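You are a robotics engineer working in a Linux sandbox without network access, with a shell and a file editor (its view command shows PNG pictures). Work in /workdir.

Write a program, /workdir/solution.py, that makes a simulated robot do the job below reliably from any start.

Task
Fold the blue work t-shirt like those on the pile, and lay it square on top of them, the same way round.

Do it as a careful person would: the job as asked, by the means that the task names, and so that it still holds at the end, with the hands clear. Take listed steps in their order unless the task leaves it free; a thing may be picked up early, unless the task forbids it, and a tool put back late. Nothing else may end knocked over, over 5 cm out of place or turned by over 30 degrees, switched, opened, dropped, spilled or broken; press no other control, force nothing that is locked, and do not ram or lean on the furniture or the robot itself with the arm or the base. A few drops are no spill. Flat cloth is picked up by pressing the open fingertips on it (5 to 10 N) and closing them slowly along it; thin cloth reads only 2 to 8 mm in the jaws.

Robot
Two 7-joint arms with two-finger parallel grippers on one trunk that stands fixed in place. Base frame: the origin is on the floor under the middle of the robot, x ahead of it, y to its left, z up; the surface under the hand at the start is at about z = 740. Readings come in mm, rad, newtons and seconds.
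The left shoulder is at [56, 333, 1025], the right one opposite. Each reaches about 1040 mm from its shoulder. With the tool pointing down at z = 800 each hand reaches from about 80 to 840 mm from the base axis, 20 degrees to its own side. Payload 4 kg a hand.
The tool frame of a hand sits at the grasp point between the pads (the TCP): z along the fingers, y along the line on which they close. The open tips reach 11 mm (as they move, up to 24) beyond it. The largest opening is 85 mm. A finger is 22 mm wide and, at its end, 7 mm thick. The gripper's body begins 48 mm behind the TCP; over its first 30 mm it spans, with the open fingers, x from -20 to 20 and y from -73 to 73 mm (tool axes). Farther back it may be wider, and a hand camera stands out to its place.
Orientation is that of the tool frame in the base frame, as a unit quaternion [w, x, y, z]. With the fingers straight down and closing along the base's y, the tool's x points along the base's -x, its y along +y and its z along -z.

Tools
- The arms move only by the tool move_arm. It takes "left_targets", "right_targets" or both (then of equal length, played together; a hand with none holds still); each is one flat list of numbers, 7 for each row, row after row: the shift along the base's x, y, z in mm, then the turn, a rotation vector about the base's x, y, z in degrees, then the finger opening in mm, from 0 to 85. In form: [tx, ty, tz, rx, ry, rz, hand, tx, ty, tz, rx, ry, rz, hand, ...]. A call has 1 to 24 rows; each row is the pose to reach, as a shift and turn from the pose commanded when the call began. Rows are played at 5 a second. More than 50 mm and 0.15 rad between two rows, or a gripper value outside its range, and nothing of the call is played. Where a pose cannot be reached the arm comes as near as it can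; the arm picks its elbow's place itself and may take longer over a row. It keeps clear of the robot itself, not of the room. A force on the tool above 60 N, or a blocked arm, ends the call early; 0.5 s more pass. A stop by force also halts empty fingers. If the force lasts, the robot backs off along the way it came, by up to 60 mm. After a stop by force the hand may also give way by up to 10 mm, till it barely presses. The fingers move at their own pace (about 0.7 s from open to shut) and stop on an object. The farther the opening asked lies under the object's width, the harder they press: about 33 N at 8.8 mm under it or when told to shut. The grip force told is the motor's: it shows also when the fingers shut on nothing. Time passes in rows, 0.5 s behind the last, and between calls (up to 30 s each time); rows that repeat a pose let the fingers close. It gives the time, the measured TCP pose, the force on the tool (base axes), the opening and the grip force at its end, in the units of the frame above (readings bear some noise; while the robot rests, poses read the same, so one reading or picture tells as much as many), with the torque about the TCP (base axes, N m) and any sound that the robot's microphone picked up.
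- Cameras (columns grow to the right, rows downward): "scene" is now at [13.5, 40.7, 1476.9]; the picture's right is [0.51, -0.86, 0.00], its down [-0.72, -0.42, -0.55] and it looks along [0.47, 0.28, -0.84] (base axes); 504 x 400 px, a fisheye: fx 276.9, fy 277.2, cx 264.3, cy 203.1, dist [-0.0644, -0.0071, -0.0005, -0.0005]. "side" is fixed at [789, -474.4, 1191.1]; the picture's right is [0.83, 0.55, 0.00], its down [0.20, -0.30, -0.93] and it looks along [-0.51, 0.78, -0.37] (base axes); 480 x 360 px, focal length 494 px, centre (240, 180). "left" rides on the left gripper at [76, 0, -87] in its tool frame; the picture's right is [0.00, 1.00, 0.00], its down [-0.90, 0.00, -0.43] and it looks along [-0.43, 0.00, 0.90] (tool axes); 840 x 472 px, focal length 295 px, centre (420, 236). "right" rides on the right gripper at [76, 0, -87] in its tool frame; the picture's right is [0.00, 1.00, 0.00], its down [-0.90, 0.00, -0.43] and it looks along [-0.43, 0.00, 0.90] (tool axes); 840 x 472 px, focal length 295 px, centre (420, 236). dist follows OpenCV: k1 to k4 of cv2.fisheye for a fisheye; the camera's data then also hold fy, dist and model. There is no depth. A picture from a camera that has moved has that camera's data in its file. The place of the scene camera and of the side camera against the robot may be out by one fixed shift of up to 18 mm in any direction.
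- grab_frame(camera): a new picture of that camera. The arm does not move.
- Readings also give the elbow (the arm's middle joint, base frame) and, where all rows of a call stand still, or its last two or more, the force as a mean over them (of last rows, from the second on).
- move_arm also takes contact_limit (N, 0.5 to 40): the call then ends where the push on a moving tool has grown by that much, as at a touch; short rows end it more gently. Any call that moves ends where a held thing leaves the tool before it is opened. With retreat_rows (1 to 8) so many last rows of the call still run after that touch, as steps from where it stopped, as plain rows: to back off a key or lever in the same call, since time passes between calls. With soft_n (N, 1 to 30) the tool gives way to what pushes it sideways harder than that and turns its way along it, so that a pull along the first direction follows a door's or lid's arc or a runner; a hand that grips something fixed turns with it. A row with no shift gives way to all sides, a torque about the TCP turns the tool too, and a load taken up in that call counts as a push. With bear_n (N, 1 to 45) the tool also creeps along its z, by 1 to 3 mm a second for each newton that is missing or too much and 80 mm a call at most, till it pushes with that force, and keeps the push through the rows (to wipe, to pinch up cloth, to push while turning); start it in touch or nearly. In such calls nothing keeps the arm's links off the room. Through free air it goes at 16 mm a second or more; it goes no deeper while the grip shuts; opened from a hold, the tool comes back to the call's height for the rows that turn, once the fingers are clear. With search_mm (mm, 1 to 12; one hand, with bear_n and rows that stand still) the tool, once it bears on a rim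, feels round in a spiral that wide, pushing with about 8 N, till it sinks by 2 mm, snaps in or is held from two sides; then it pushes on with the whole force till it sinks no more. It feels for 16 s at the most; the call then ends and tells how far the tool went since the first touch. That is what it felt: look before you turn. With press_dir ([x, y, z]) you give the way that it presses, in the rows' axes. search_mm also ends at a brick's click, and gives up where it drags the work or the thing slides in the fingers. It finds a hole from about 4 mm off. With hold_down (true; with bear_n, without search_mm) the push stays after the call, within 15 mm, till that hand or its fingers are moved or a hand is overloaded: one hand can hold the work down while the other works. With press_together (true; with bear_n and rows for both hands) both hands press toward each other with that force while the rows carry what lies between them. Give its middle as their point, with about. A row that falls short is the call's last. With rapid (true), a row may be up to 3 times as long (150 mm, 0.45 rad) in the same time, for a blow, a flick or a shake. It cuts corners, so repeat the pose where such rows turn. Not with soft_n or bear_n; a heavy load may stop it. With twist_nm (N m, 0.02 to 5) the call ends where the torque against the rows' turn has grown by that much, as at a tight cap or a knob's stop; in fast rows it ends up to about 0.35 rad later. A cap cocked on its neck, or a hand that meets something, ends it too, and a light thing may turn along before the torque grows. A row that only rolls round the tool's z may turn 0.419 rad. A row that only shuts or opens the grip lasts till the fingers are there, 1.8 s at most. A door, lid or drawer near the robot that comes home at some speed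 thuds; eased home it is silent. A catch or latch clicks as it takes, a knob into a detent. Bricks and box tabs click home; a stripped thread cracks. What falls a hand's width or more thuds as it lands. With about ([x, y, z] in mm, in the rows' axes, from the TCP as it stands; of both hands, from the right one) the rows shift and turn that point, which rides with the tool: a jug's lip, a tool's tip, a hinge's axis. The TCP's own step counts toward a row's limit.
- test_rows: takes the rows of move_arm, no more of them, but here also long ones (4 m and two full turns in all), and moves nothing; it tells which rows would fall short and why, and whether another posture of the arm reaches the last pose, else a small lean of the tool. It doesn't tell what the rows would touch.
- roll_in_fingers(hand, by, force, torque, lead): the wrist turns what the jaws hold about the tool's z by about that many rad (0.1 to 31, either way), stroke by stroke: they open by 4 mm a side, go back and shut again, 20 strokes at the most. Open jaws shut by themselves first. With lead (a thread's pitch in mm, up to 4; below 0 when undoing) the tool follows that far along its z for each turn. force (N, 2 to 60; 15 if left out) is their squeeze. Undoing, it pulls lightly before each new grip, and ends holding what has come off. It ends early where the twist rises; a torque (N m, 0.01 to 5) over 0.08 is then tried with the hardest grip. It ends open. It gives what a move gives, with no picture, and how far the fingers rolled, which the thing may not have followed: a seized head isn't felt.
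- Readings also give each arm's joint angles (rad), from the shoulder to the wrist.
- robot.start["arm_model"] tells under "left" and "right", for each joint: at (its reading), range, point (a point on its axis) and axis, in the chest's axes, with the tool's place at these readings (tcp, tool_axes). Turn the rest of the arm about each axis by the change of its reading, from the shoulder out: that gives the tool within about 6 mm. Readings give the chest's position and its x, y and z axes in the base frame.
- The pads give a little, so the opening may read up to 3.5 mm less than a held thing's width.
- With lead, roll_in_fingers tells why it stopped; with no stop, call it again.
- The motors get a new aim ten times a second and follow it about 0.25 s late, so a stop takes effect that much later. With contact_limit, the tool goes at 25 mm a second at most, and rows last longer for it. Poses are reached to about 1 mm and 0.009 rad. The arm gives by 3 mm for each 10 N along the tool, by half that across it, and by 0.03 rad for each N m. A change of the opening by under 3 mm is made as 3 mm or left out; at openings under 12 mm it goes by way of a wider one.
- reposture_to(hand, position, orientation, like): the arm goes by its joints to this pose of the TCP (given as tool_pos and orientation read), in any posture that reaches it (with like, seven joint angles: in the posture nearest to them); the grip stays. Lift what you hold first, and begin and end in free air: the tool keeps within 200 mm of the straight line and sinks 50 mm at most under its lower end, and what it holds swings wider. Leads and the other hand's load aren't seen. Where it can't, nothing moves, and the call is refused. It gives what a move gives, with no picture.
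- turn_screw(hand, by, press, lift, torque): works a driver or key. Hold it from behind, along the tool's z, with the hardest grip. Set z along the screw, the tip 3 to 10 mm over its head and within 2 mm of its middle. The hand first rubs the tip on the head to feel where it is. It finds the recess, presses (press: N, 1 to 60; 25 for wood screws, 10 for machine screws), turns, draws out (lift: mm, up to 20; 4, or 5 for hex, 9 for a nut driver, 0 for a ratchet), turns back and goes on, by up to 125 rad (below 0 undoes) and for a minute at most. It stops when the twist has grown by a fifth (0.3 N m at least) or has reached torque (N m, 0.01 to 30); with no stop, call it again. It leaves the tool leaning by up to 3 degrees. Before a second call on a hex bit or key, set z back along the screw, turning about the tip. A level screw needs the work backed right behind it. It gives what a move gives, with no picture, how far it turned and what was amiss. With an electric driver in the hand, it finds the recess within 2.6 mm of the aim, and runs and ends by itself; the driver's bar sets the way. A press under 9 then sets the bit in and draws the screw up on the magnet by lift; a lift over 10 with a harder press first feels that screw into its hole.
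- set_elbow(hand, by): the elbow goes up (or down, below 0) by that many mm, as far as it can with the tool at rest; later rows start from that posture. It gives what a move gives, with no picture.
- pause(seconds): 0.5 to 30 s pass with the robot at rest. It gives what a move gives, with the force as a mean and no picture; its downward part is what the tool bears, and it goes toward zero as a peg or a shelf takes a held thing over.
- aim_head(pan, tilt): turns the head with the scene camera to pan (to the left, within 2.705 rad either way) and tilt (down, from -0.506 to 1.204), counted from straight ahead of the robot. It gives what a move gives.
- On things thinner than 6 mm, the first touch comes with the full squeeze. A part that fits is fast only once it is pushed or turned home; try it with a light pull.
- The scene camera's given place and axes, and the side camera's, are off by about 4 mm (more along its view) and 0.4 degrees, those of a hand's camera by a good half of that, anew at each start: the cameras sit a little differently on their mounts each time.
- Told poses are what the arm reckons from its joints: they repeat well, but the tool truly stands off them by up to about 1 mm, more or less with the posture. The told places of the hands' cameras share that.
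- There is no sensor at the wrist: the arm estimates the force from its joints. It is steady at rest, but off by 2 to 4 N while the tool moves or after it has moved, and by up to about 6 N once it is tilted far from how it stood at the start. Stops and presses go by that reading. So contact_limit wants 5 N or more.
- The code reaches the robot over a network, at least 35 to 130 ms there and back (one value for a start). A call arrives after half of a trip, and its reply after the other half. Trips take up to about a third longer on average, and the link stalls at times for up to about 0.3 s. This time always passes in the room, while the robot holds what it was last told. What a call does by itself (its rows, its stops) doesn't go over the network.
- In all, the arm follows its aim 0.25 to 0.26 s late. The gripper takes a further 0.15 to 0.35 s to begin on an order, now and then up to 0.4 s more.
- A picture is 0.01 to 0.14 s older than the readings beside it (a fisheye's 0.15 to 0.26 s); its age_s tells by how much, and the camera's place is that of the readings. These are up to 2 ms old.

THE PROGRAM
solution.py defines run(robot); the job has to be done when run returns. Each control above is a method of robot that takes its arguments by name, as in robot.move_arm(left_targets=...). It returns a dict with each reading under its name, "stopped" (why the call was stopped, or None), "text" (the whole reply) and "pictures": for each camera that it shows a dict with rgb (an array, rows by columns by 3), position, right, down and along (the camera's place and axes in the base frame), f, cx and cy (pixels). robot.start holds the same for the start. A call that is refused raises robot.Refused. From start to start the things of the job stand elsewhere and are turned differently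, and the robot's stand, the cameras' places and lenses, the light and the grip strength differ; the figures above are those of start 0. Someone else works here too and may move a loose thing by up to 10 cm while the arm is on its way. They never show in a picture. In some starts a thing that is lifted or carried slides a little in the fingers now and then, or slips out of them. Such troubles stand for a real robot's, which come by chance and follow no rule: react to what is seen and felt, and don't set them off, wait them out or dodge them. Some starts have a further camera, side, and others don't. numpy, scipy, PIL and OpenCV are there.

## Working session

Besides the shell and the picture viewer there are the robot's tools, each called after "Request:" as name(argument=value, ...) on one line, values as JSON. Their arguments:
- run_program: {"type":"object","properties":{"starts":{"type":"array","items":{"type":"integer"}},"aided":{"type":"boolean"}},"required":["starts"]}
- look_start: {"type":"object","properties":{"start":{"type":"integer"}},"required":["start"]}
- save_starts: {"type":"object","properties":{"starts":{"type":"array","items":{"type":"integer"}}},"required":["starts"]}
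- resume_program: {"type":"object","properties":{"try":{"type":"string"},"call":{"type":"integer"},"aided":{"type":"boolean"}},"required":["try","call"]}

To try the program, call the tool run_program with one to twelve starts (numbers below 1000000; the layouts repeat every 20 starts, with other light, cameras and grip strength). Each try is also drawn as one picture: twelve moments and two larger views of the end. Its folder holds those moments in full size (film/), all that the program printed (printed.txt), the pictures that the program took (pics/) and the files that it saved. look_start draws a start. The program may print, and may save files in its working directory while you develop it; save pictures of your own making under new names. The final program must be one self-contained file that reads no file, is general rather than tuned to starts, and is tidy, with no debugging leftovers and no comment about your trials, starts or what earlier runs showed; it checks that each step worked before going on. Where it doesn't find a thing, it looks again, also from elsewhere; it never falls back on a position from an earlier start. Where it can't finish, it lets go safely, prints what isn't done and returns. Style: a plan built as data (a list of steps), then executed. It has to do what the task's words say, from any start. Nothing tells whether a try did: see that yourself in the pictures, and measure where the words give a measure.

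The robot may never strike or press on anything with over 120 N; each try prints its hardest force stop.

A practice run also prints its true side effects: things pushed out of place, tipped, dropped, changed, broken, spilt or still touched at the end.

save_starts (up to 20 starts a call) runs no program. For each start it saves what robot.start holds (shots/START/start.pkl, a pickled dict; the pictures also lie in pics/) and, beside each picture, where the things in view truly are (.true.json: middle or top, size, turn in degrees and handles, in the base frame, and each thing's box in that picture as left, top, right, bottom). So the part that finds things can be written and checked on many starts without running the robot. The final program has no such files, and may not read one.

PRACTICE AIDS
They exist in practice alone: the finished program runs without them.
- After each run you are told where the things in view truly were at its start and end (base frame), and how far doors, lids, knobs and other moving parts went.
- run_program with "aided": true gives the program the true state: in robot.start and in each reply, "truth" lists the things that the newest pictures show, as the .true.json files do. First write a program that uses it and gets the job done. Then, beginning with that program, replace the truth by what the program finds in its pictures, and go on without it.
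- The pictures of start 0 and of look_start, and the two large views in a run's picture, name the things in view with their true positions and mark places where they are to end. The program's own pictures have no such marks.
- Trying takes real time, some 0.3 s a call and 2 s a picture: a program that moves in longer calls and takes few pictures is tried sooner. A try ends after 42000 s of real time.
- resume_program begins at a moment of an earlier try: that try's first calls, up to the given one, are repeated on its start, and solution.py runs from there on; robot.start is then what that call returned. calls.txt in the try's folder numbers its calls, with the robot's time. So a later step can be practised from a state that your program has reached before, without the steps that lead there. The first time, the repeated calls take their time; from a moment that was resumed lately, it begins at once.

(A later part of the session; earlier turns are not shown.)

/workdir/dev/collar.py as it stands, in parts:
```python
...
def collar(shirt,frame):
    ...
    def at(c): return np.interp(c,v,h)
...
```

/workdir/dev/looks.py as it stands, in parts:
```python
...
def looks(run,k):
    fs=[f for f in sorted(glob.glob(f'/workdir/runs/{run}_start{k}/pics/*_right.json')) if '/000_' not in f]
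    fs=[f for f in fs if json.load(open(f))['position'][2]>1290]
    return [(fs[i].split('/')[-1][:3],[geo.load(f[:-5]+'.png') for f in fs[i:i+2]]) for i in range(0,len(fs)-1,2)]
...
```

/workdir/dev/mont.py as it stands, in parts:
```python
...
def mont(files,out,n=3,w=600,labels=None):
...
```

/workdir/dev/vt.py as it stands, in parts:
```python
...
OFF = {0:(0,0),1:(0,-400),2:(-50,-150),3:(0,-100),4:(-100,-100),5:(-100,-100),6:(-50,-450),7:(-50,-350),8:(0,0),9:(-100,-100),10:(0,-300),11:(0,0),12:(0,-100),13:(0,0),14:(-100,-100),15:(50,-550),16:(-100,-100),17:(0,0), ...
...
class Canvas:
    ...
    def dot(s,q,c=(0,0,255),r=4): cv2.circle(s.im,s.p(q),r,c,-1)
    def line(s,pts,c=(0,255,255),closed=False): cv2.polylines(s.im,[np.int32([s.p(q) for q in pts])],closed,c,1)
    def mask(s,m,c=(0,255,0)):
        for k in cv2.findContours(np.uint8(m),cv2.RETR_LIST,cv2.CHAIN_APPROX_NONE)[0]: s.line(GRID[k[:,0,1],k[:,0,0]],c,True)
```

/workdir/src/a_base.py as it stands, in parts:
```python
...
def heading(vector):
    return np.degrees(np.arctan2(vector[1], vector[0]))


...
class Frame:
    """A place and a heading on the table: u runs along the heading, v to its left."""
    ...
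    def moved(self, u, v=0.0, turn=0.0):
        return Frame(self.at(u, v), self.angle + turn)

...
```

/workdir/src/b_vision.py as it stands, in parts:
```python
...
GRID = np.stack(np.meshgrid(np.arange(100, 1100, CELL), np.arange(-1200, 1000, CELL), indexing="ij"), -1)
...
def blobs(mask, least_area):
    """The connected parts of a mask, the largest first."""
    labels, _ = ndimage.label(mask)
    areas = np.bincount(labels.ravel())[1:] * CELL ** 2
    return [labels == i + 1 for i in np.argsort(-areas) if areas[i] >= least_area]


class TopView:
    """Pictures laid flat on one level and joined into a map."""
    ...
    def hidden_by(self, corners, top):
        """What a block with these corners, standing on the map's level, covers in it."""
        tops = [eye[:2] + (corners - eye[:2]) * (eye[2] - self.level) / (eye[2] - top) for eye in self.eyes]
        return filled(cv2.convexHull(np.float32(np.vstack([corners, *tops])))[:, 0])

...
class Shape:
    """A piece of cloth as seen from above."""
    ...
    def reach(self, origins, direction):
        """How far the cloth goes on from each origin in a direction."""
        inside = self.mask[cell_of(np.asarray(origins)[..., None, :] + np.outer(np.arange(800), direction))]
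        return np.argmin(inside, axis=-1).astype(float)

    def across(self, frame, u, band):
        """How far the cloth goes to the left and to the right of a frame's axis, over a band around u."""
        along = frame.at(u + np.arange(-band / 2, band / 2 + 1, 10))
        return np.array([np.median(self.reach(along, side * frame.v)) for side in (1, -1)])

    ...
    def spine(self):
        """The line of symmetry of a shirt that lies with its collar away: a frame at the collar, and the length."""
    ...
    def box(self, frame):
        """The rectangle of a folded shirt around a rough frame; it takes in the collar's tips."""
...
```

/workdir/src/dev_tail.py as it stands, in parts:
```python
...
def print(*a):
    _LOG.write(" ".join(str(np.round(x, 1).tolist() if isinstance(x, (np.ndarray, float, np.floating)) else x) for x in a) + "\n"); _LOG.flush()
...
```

View /workdir/v/m.png

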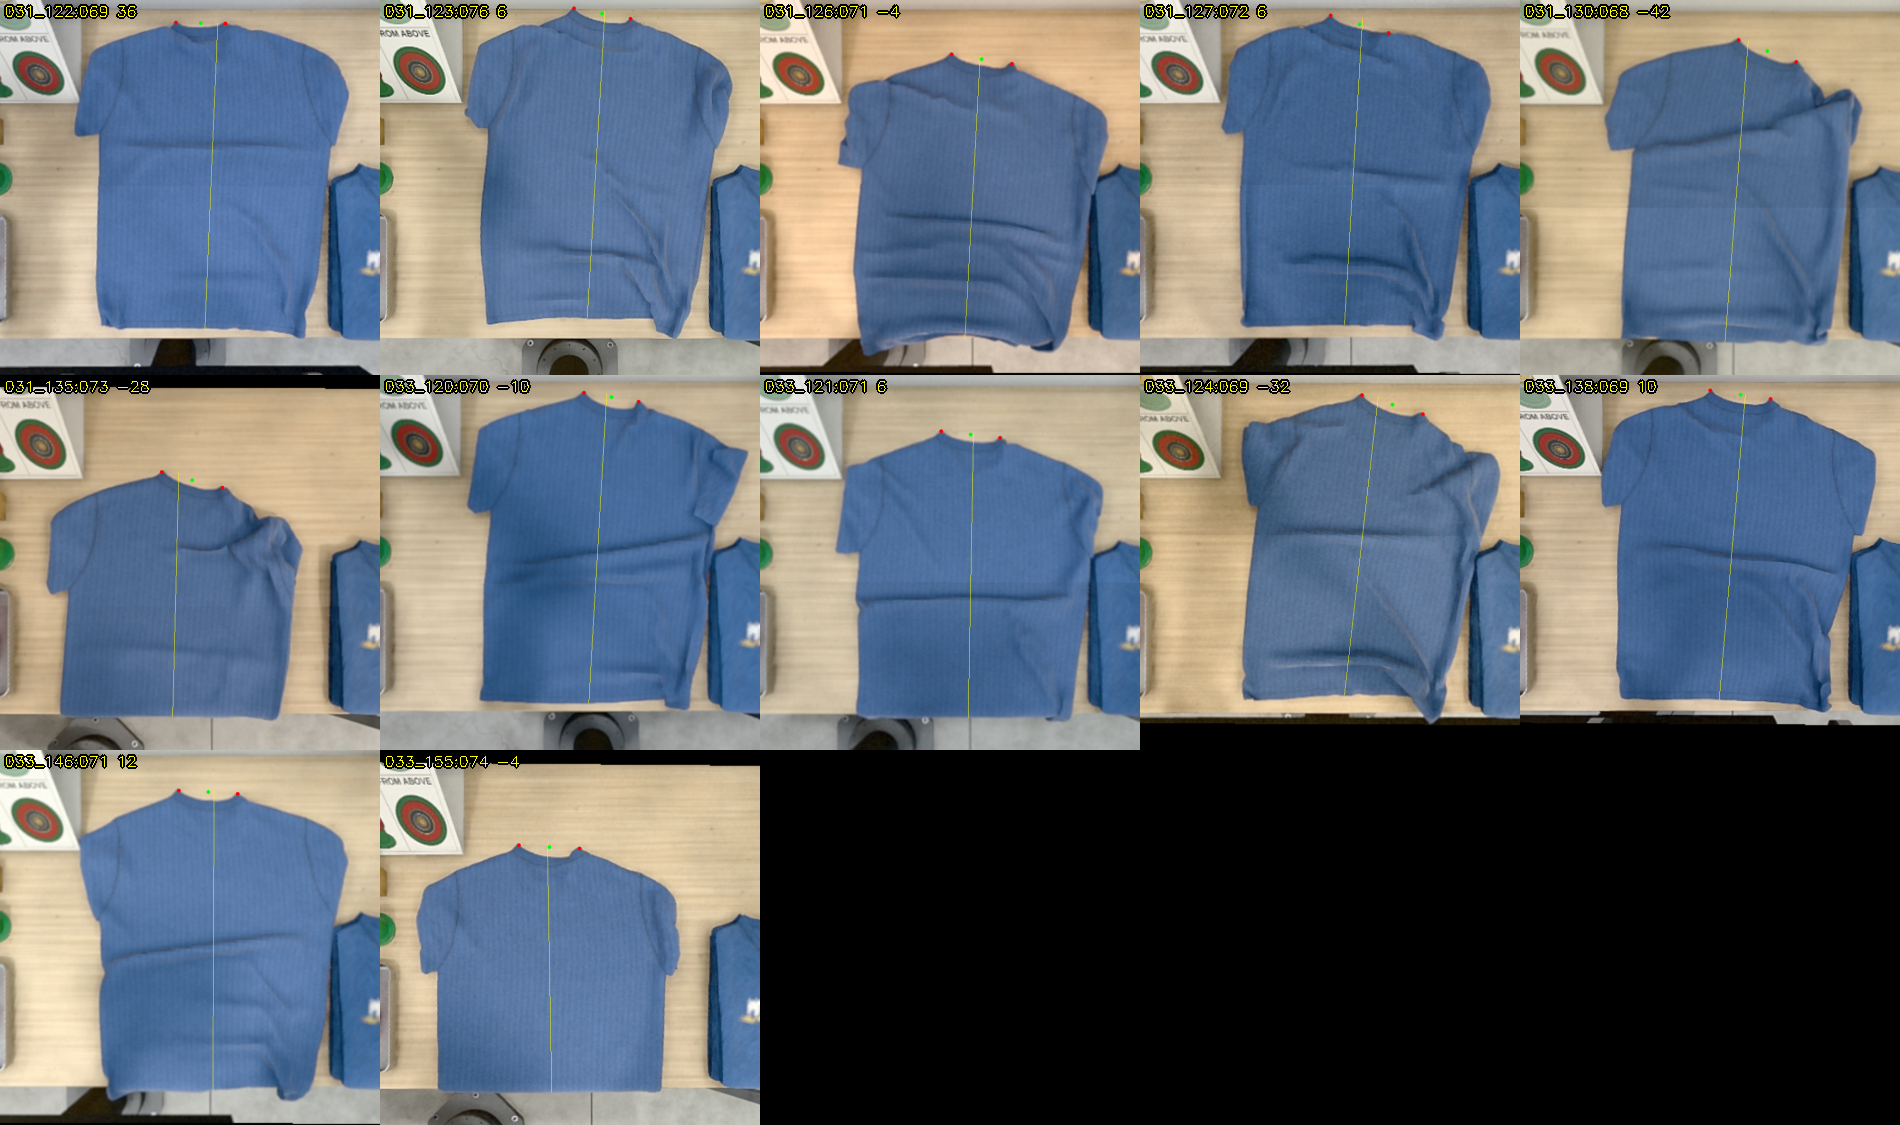

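```bash
cd /workdir && cat > dev/collar2.py <<'EOF'
# usage: collar2.py RUN_k ... : collar offset from the strip's middle at each look
exec(open('/workdir/dev/collar.py').read().split("ims=[]")[0])
ims=[];lab=[]
for a in sys.argv[1:]:
    r,k=a.split('_'); k=int(k); dx,dy=OFF[k%20]; out=[]; n=0; L=looks(r,k); hd=0; shown=False
    for name,P in L[4:]:
        v=TopView(P,745); T=Frame((481+dx,-352+dy),1)
        corners=T.at(np.array([-1,-1,1,1])*(180+12)+6,np.array([-1,1,1,-1])*(139+10))
        b=blobs(v.cloth&~v.hidden_by(corners,779),15000)
        if not b or n>=3: continue
        s=Shape(b[0]); f,ln=s.spine()
        if ln>490:
            c,w,sc,tips=collar(s,f); l,rr=s.across(f,-100,40); hd=f.angle
            out.append(f'{name}: c{c:.0f} L{l-c:.0f} R{rr+c:.0f} sk{heading(tips[0]-tips[1])-90-f.angle:.0f}')
            if l+rr<330 and not shown:
                shown=True
                cv=Canvas(v.rgb,220+dx,1010+dx,-315+dy,485+dy,1.0,0.7); cv.line([f.at(0),f.at(-ln)])
                for t in tips: cv.dot(t)
                ims.append(cv.im); lab.append(f'{a}:{name} {c:.0f}')
        elif out and s.area<130000:
            bx=s.box(Frame(s.centre,[hd,-90,-180][n])); n+=1; f=bx.frame.moved(bx.length/2)
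            c,w,sc,tips=collar(s,f); out.append(f'{name}: pack c{c:.0f} w{bx.width:.0f} sk{heading(tips[0]-tips[1])-90-f.angle:.0f}')
    print(a,' | '.join(out),flush=True)
mont(ims,'/workdir/v/m.png',6,320,lab)
EOF
python3 dev/collar2.py 031_122 031_123 031_126 031_127 031_130 031_135 033_120 033_121 033_124 033_138 033_146 033_155; cp v/m.png v/m2.png; python3 dev/ends.py 033 480 031_122 031_123 031_127 031_130 120 124 138 146 155 121 031_135
```

```text
031_122 069: c36 L235 R303 sk1 | 090: c42 L91 R172 sk6 | 110: c-46 L183 R81 sk-3 | 128: pack c28 w274 sk12 | 140: pack c30 w276 sk11 | 152: pack c38 w266 sk19
031_123 076: c6 L256 R263 sk-7 | 096: c32 L106 R154 sk2 | 116: c42 L106 R160 sk5 | 130: c38 L96 R155 sk-0 | 147: pack c28 w274 sk5 | 159: pack c-48 w273 sk-1 | 171: pack c30 w271 sk4
031_126 071: c-4 L274 R251 sk-6 | 093: c-2 L148 R100 sk-4 | 104: c-18 L178 R77 sk-1 | 124: c-26 L183 R78 sk-0 | 136: c-30 L186 R75 sk0 | 147: c-22 L175 R86 sk1
031_127 072: c6 L259 R271 sk-13 | 093: c-22 L155 R102 sk-7 | 113: c-8 L157 R101 sk-5 | 129: c22 L98 R138 sk-3 | 146: pack c-26 w268 sk-3 | 159: pack c-44 w270 sk-0 | 172: pack c-38 w268 sk-2
031_130 068: c-42 L307 R123 sk-17 | 089: c-14 L169 R105 sk-12 | 100: c-20 L166 R106 sk-11 | 120: c-20 L167 R109 sk-10 | 139: pack c-30 w289 sk-10 | 152: pack c-38 w290 sk-9 | 164: pack c-34 w293 sk-11
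031_135 073: c-28 L286 R203 sk-13 | 094: c26 L108 R159 sk-5 | 105: c-18 L158 R105 sk-5 | 125: c48 L90 R179 sk0 | 146: pack c46 w265 sk1 | 159: pack c50 w280 sk0 | 171: pack c50 w279 sk0
033_120 070: c-10 L274 R276 sk-6 | 091: c-26 L157 R105 sk-10 | 111: c-24 L158 R105 sk-8 | 129: pack c-30 w267 sk-6 | 141: pack c-32 w272 sk-5 | 153: pack c-26 w266 sk-7
033_121 071: c6 L262 R269 sk-6 | 092: c34 L102 R145 sk6 | 103: c36 L103 R145 sk7 | 124: c36 L105 R147 sk6 | 142: pack c24 w254 sk5 | 155: pack c26 w262 sk-0 | 167: pack c24 w254 sk3
033_124 069: c-32 L304 R224 sk-11 | 090: c-22 L154 R100 sk-10 | 110: c-14 L155 R103 sk-9 | 126: pack c-30 w265 sk-11 | 139: pack c-32 w271 sk-10 | 151: pack c-28 w266 sk-13
033_138 069: c10 L259 R290 sk-3 | 090: c-24 L150 R104 sk-10 | 110: c-16 L155 R101 sk-7 | 130: pack c-24 w266 sk-10 | 144: pack c-28 w270 sk-6 | 156: pack c-26 w262 sk-7
033_146 071: c12 L268 R277 sk-3 | 093: c24 L96 R143 sk-0 | 104: c18 L101 R138 sk-1 | 124: c22 L98 R140 sk-1 | 144: pack c22 w251 sk2 | 158: pack c24 w251 sk-1 | 170: pack c26 w257 sk1
033_155 074: c-4 L266 R247 sk-4 | 095: c-14 L151 R102 sk-5 | 106: c-10 L145 R104 sk-3 | 126: c-14 L147 R105 sk-4 | 144: pack c-20 w252 sk-8 | 158: pack c-24 w258 sk-6 | 170: pack c-20 w249 sk-10
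031_122 pile box 362x277 at [-0.  4.] turn 0.2 | extent u -185 178 v -135 145 | own 364x280 fill 0.93
031_122 end box 384x280 at [ 1. 10.] turn 2.5 | extent u -222 191 v -138 244 | own 408x387 fill 0.65
031_123 pile box 358x276 at [-3.  1.] turn -0.2 | extent u -183 174 v -139 143 | own 357x281 fill 0.94
031_123 end box 380x290 at [-2. -4.] turn 1.1 | extent u -193 188 v -151 141 | own 379x296 fill 0.92
031_127 pile box 361x276 at [-1.  5.] turn 0.2 | extent u -181 178 v -134 145 | own 360x279 fill 0.94
031_127 end box 368x276 at [-12.  17.] turn 3.4 | extent u -203 176 v -123 159 | own 372x286 fill 0.91
031_130 pile box 356x273 at [-4.  1.] turn 0.0 | extent u -182 172 v -137 141 | own 354x277 fill 0.94
031_130 end box 364x295 at [-4. -1.] turn 2.7 | extent u -198 178 v -153 156 | own 370x306 fill 0.88
120 pile box 361x276 at [1. 4.] turn 0.0 | extent u -251 180 v -136 145 | own 431x281 fill 0.79
120 end box 368x282 at [3. 7.] turn 1.3 | extent u -245 188 v -139 153 | own 430x293 fill 0.79
124 pile box 359x276 at [-2.  2.] turn 1.0 | extent u -185 176 v -137 142 | own 363x283 fill 0.92
124 end box 357x289 at [-2.  0.] turn -1.9 | extent u -181 176 v -147 150 | own 359x296 fill 0.92
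138 pile box 360x276 at [2. 0.] turn -0.4 | extent u -179 180 v -139 141 | own 359x279 fill 0.94
138 end box 368x276 at [ 2. 15.] turn 2.3 | extent u -184 186 v -127 157 | own 368x280 fill 0.92
146 pile box 360x280 at [2. 2.] turn -1.0 | extent u -181 182 v -139 144 | own 362x282 fill 0.94
146 end box 376x280 at [-1. 12.] turn 1.1 | extent u -188 184 v -138 157 | own 374x295 fill 0.90
155 pile box 359x284 at [-3.  2.] turn -1.1 | extent u -183 174 v -142 147 | own 358x286 fill 0.94
155 end box 360x283 at [-11.  10.] turn -3.6 | extent u -194 166 v -142 155 | own 362x298 fill 0.88
121 pile box 362x274 at [-3.  3.] turn -0.4 | extent u -185 176 v -135 143 | own 361x278 fill 0.94
121 end box 376x275 at [-15.  15.] turn 0.4 | extent u -204 172 v -124 153 | own 376x280 fill 0.93
031_135 pile box 358x284 at [-4. -0.] turn -1.1 | extent u -184 172 v -144 145 | own 356x284 fill 0.95
031_135 end box 350x295 at [-10.   3.] turn -3.6 | extent u -188 160 v -162 158 | own 353x308 fill 0.90
```

View /workdir/v/m2.png

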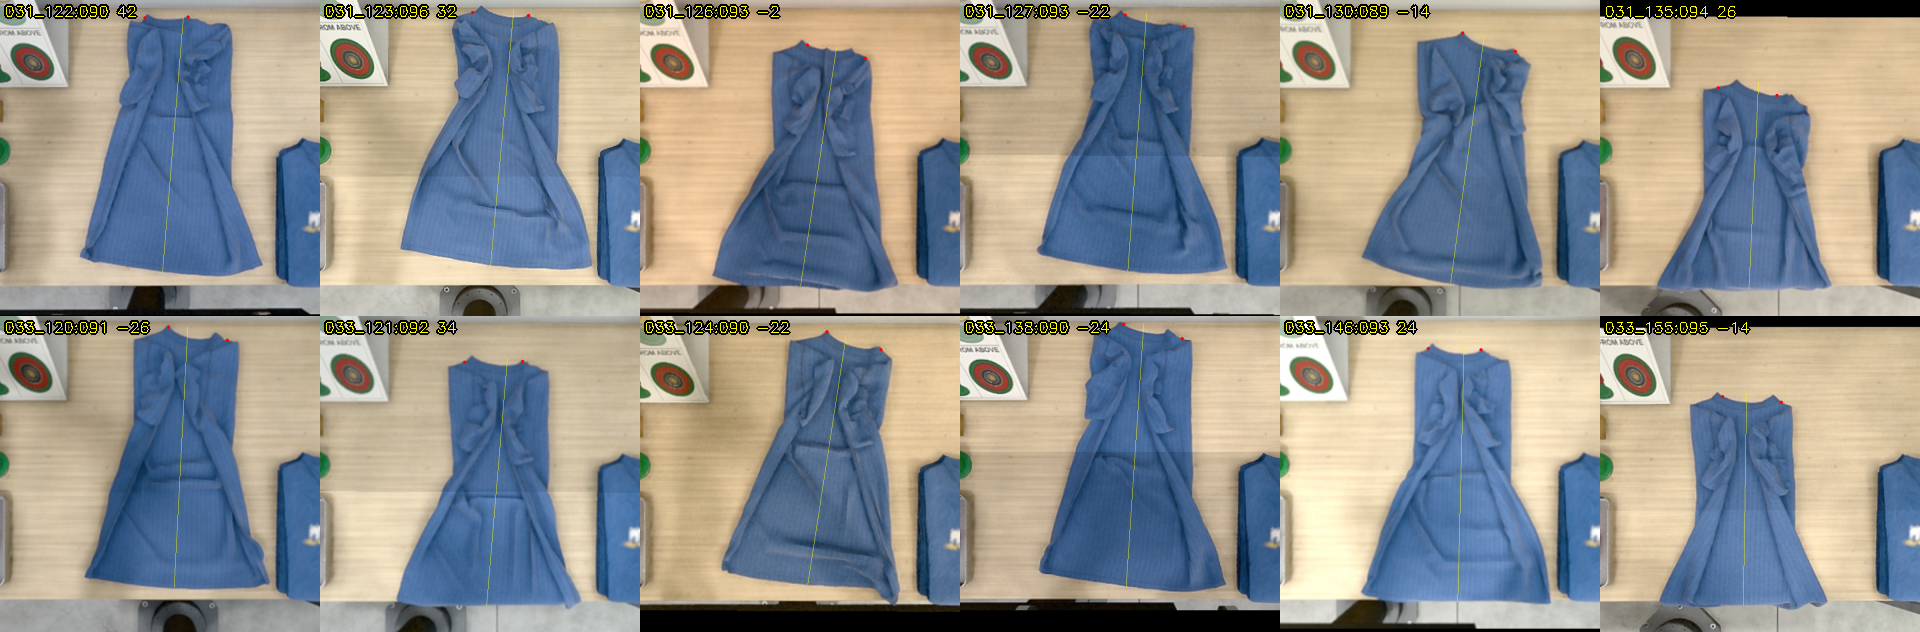

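View /workdir/v/m.png

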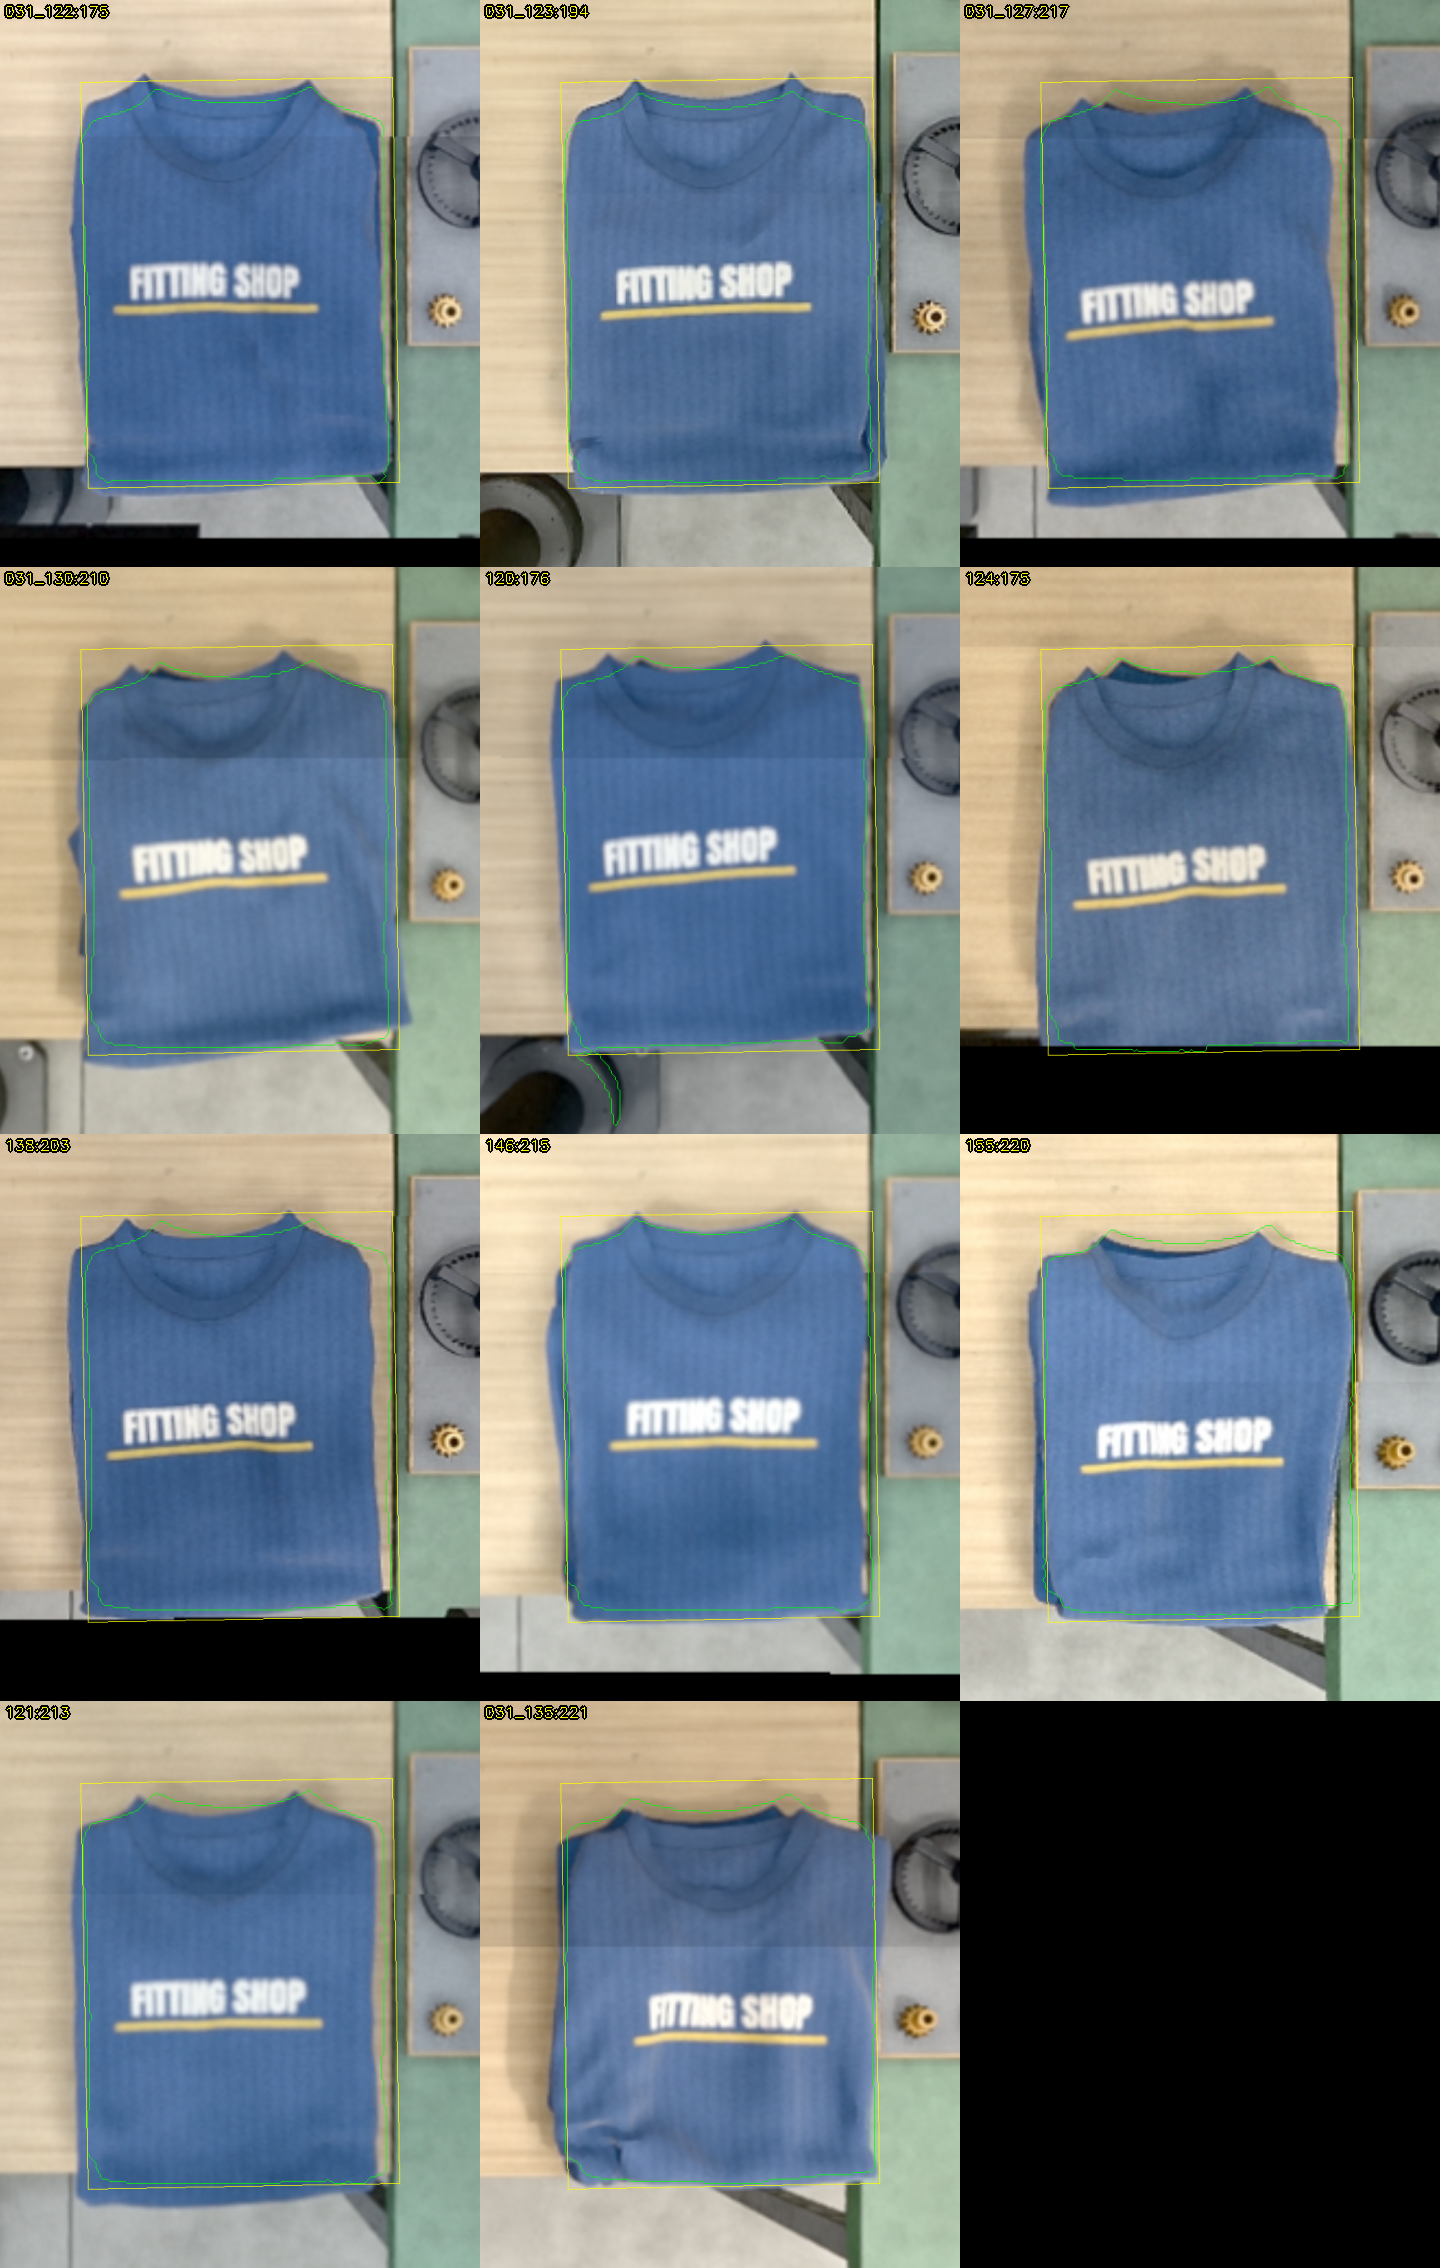

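```bash
cd /workdir && cat > dev/collar3.py <<'EOF'
# usage: collar3.py RUN_k ... : fold edges after fold_sleeves in the frame they were planned in
exec(open('/workdir/dev/looks.py').read().split("if __name__")[0])
def collar(shirt,frame,d=18,cs=(-50,51),ws=(56,72)):
    v=np.arange(-170,171,2.0)
    h=shirt.reach(frame.at(-130,v),frame.u)
    def at(c): return np.interp(c,v,h)
    C,W=np.meshgrid(np.arange(*cs,2.0),np.arange(*ws,2.0))
    sc=sum(np.minimum(2*at(C+s*W)-at(C+s*(W-d))-at(C+s*(W+d)),35)-1000*(at(C+s*(W+d+8))<60) for s in (1,-1))
    i=np.unravel_index(np.argmax(sc),sc.shape)
    c,w=C[i],W[i]
    return c,w,sc[i],[frame.at(-130+at(c+s*w),c+s*w) for s in (1,-1)]
def shirt_of(P,dx,dy):
    v=TopView(P,745); T=Frame((481+dx,-352+dy),1)
    corners=T.at(np.array([-1,-1,1,1])*(180+12)+6,np.array([-1,1,1,-1])*(139+10))
    b=blobs(v.cloth&~v.hidden_by(corners,779),15000)
    return v,(Shape(b[0]) if b else None)
if __name__=='__main__':
  ims=[];lab=[]
  for a in sys.argv[1:]:
    r,k=a.split('_'); k=int(k); dx,dy=OFF[k%20]; L=looks(r,k)
    for i in range(4,8):
        v,s=shirt_of(L[i][1],dx,dy); f,ln=s.spine()
        if ln>500 and s.area>380*ln: break
    v2,s2=shirt_of(L[i+1][1],dx,dy)
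    c,w,sc,tips=collar(s,f); c2,w2,sc2,tips2=collar(s2,f)
    before=[np.round(s.across(f,u,20)) for u in (-160,-220)]
    e=[np.round(s2.across(f,u,20)) for u in (-70,-120,-180,-240)]
    print(a,f'c {c:.0f} (w{w:.0f} s{sc:.0f}) -> {c2:.0f} (w{w2:.0f} s{sc2:.0f}) | before',*before,'| edges',*e,f'| collar off middle {c2-(e[0][0]-e[0][1])/2:.0f}',flush=True)
    cv=Canvas(v2.rgb,520+dx,1010+dx,-300+dy,380+dy,1.0,0.7); cv.line([f.at(0),f.at(-ln)]); cv.mask(s.mask)
    for sd in (1,-1): cv.line([f.at(0,sd*130),f.at(-ln,sd*130)])
    for t in tips: cv.dot(t,(0,255,0))
    for t in tips2: cv.dot(t)
    ims.append(cv.im); lab.append(a)
  mont(ims,'/workdir/v/m.png',4,480,lab)
EOF
python3 dev/collar3.py 031_122 031_123 031_126 031_127 031_130 031_135 033_120 033_121 033_124 033_138 033_146 033_155
```

```text
031_122 c 22 (w64 s25) -> 28 (w60 s34) | before [284. 279.] [291. 264.] | edges [138. 125.] [132. 125.] [145. 128.] [151. 134.] | collar off middle 22
031_123 c 6 (w60 s52) -> 10 (w58 s40) | before [273. 273.] [278. 268.] | edges [138. 125.] [125. 132.] [118. 134.] [116. 136.] | collar off middle 4
031_126 c -2 (w62 s52) -> -2 (w60 s41) | before [274. 276.] [282. 234.] | edges [128. 118.] [127. 120.] [122. 124.] [115. 133.] | collar off middle -7
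031_127 c 12 (w56 s30) -> 4 (w62 s33) | before [274. 278.] [278. 266.] | edges [141. 119.] [134. 121.] [125. 121.] [129. 125.] | collar off middle -7
031_130 c -42 (w62 s51) -> -40 (w64 s44) | before [277. 243.] [279. 228.] | edges [132. 147.] [128. 140.] [119. 139.] [106. 146.] | collar off middle -32
031_135 c -32 (w66 s41) -> -34 (w70 s43) | before [267. 262.] [270. 250.] | edges [117. 142.] [114. 149.] [112. 143.] [111. 140.] | collar off middle -22
033_120 c -10 (w58 s56) -> -2 (w60 s58) | before [271. 289.] [276. 269.] | edges [140. 124.] [137. 122.] [133. 122.] [130. 122.] | collar off middle -10
033_121 c 6 (w60 s47) -> 6 (w62 s47) | before [273. 272.] [280. 239.] | edges [126. 124.] [123. 123.] [118. 125.] [111. 128.] | collar off middle 5
033_124 c -32 (w66 s53) -> -32 (w66 s52) | before [269. 270.] [254. 260.] | edges [122. 133.] [122. 132.] [118. 129.] [121. 125.] | collar off middle -26
033_138 c 10 (w64 s54) -> 16 (w60 s54) | before [282. 288.] [285. 280.] | edges [141. 113.] [138. 115.] [144. 118.] [130. 125.] | collar off middle 2
033_146 c 12 (w62 s50) -> 6 (w62 s48) | before [280. 279.] [266. 267.] | edges [112. 127.] [112. 127.] [112. 127.] [114. 127.] | collar off middle 14
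033_155 c -2 (w62 s52) -> -12 (w68 s53) | before [277. 268.] [270. 273.] | edges [126. 127.] [123. 127.] [117. 127.] [115. 130.] | collar off middle -12
```

View /workdir/v/m.png

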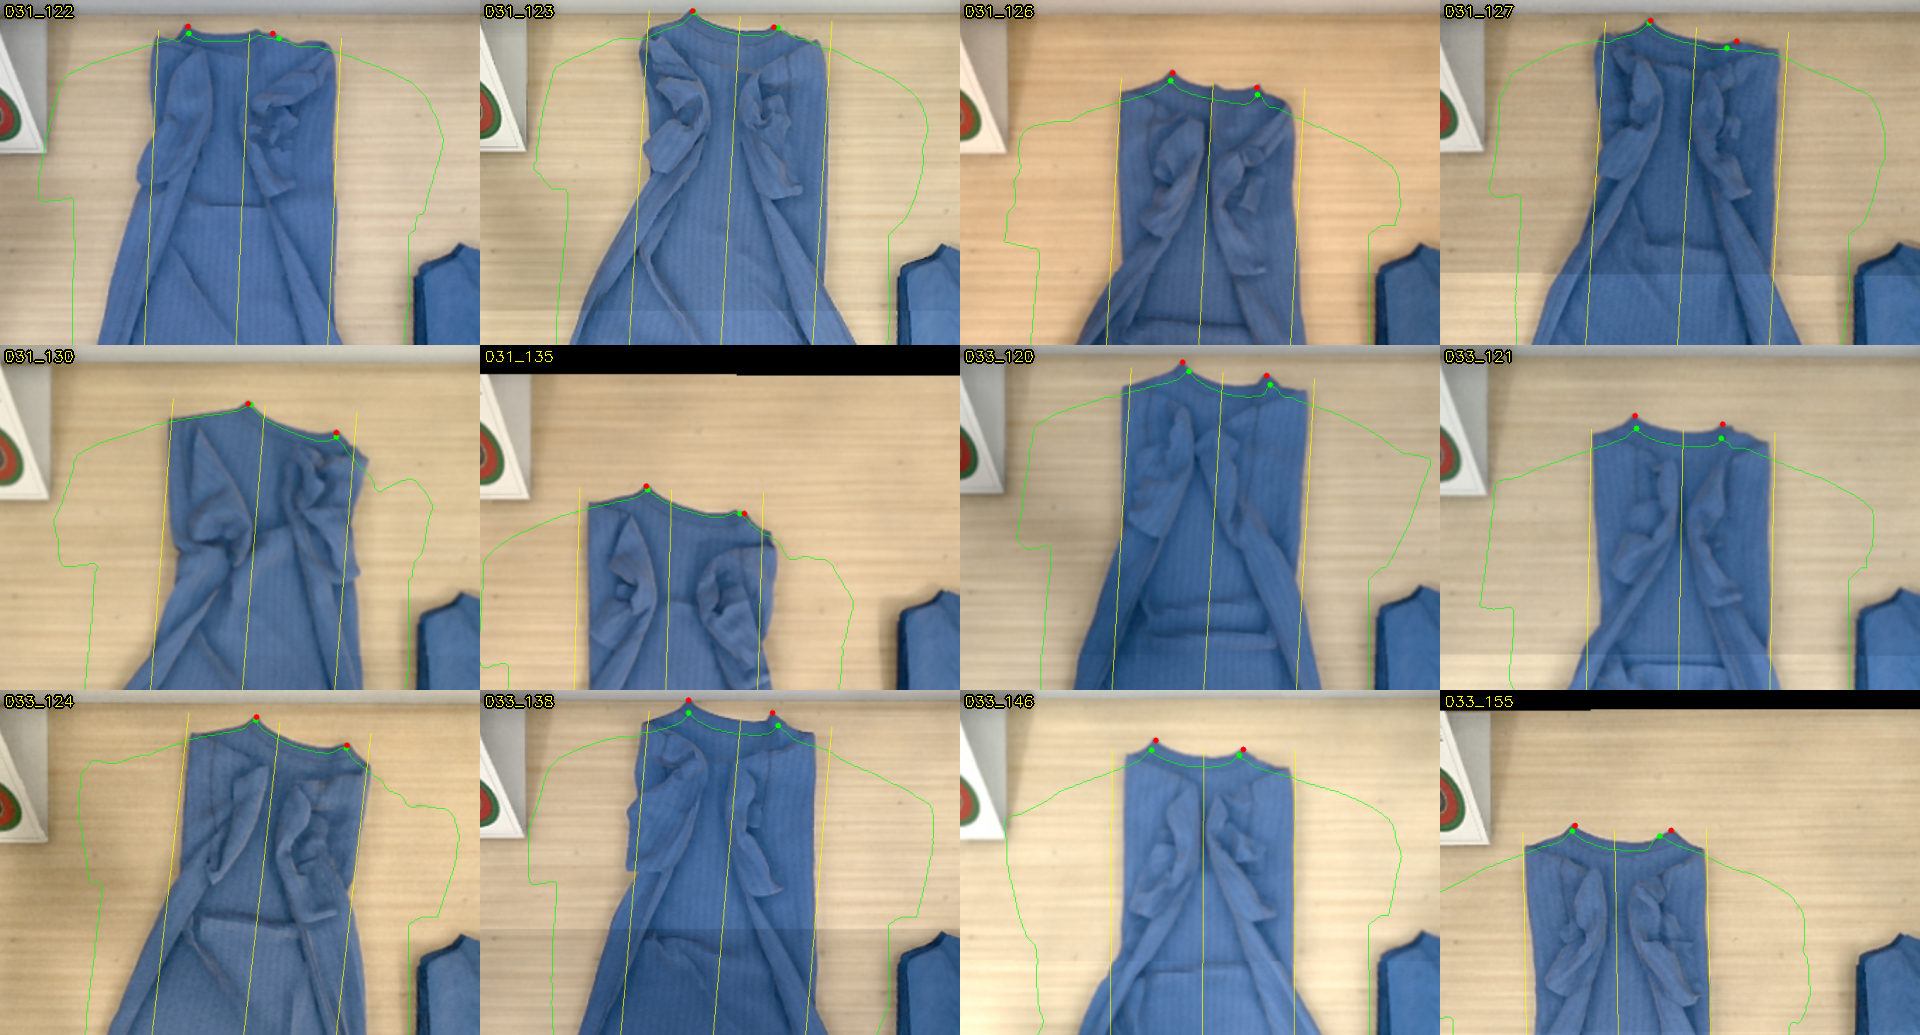

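```bash
cd /workdir && cat > dev/stand.py <<'EOF'
exec(open('/workdir/dev/looks.py').read().split("if __name__")[0])
ims=[];lab=[]
for a in sys.argv[1:]:
    r,k=a.split('_'); k=int(k); dx,dy=OFF[k%20]; L=looks(r,k); worst=(0,None)
    info=[]
    for name,P in L[:8]:
        v=TopView(P,745); off=v.cloth&(GRID[...,0]<255+dx)
        on=v.cloth&(GRID[...,0]>320+dx)&(GRID[...,0]<980+dx)
        if off.sum()>=worst[0]: worst=(off.sum(),name,v,off,on)
    n,name,v,off,on=worst
    s=f'{a} {name} off {n*4} | cloth warmth {np.round(np.percentile(v.warmth[on],[5,50,95]),2)} blue {np.round(np.percentile(v.rgb[...,2][on],[1,5,50]))}'
    if n: s+=f' | stand warmth {np.round(np.percentile(v.warmth[off],[5,50]),2)} blue {np.round(np.percentile(v.rgb[...,2][off],[50,95]))}'
    print(s,flush=True)
    if n>100:
        c=Canvas(v.rgb,100,700+dx,-700+dy,500+dy,1.5,0.7); c.mask(v.cloth); ims.append(c.im); lab.append(a)
if ims: mont(ims,'/workdir/v/m.png',2,800,lab)
EOF
python3 dev/stand.py 031_122 031_123 031_126 031_127 031_130 031_135 033_120 033_121 033_124 033_138 033_146 033_155 028_100 028_101 028_102 028_104 028_115 028_119 026_80 026_81 026_82 026_84 026_95 026_99
```

```text
031_122 069 off 4960 | cloth warmth [-0.5  -0.43 -0.23] blue [ 36.  97. 134.] | stand warmth [-0.21 -0.15] blue [ 7. 10.]
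031_123 116 off 0 | cloth warmth [-0.46 -0.38 -0.23] blue [ 61.  84. 119.]
031_126 104 off 0 | cloth warmth [-0.45 -0.37 -0.23] blue [41. 66. 94.]
031_127 113 off 0 | cloth warmth [-0.56 -0.46 -0.19] blue [ 22.  63. 102.]
031_130 100 off 0 | cloth warmth [-0.45 -0.36 -0.22] blue [ 54.  76. 119.]
031_135 105 off 0 | cloth warmth [-0.46 -0.37 -0.22] blue [ 48.  76. 118.]
033_120 015 off 2284 | cloth warmth [-0.57 -0.52 -0.12] blue [ 24.  60. 118.] | stand warmth [-0.24 -0.17] blue [13. 31.]
033_121 092 off 992 | cloth warmth [-0.53 -0.45 -0.14] blue [ 29.  81. 123.] | stand warmth [-0.21 -0.16] blue [10. 26.]
033_124 110 off 0 | cloth warmth [-0.44 -0.33 -0.19] blue [ 47.  68. 108.]
033_138 110 off 0 | cloth warmth [-0.55 -0.46 -0.24] blue [ 23.  73. 111.]
033_146 104 off 0 | cloth warmth [-0.51 -0.42 -0.22] blue [ 35.  88. 127.]
033_155 106 off 0 | cloth warmth [-0.47 -0.38 -0.25] blue [ 52.  90. 130.]
028_100 111 off 0 | cloth warmth [-0.48 -0.4  -0.23] blue [ 53.  73. 105.]
028_101 107 off 0 | cloth warmth [-0.46 -0.37 -0.23] blue [ 50.  89. 129.]
028_102 112 off 0 | cloth warmth [-0.52 -0.44 -0.21] blue [ 29.  72. 109.]
028_104 113 off 0 | cloth warmth [-0.48 -0.4  -0.19] blue [ 36. 100. 141.]
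028_115 105 off 0 | cloth warmth [-0.45 -0.36 -0.23] blue [ 54.  84. 118.]
028_119 116 off 0 | cloth warmth [-0.58 -0.48 -0.21] blue [22. 60. 98.]
026_80 109 off 0 | cloth warmth [-0.51 -0.43 -0.22] blue [ 30.  87. 133.]
026_81 015 off 108 | cloth warmth [-0.58 -0.51 -0.11] blue [ 32.  77. 126.] | stand warmth [-0.18 -0.14] blue [13. 16.]
026_82 073 off 228 | cloth warmth [-0.54 -0.44 -0.22] blue [ 25.  76. 131.] | stand warmth [-0.18 -0.14] blue [39. 48.]
026_84 108 off 0 | cloth warmth [-0.49 -0.4  -0.25] blue [46. 63. 92.]
026_95 103 off 0 | cloth warmth [-0.44 -0.35 -0.25] blue [ 51.  84. 113.]
026_99 100 off 0 | cloth warmth [-0.58 -0.43 -0.13] blue [ 21.  54. 107.]
```

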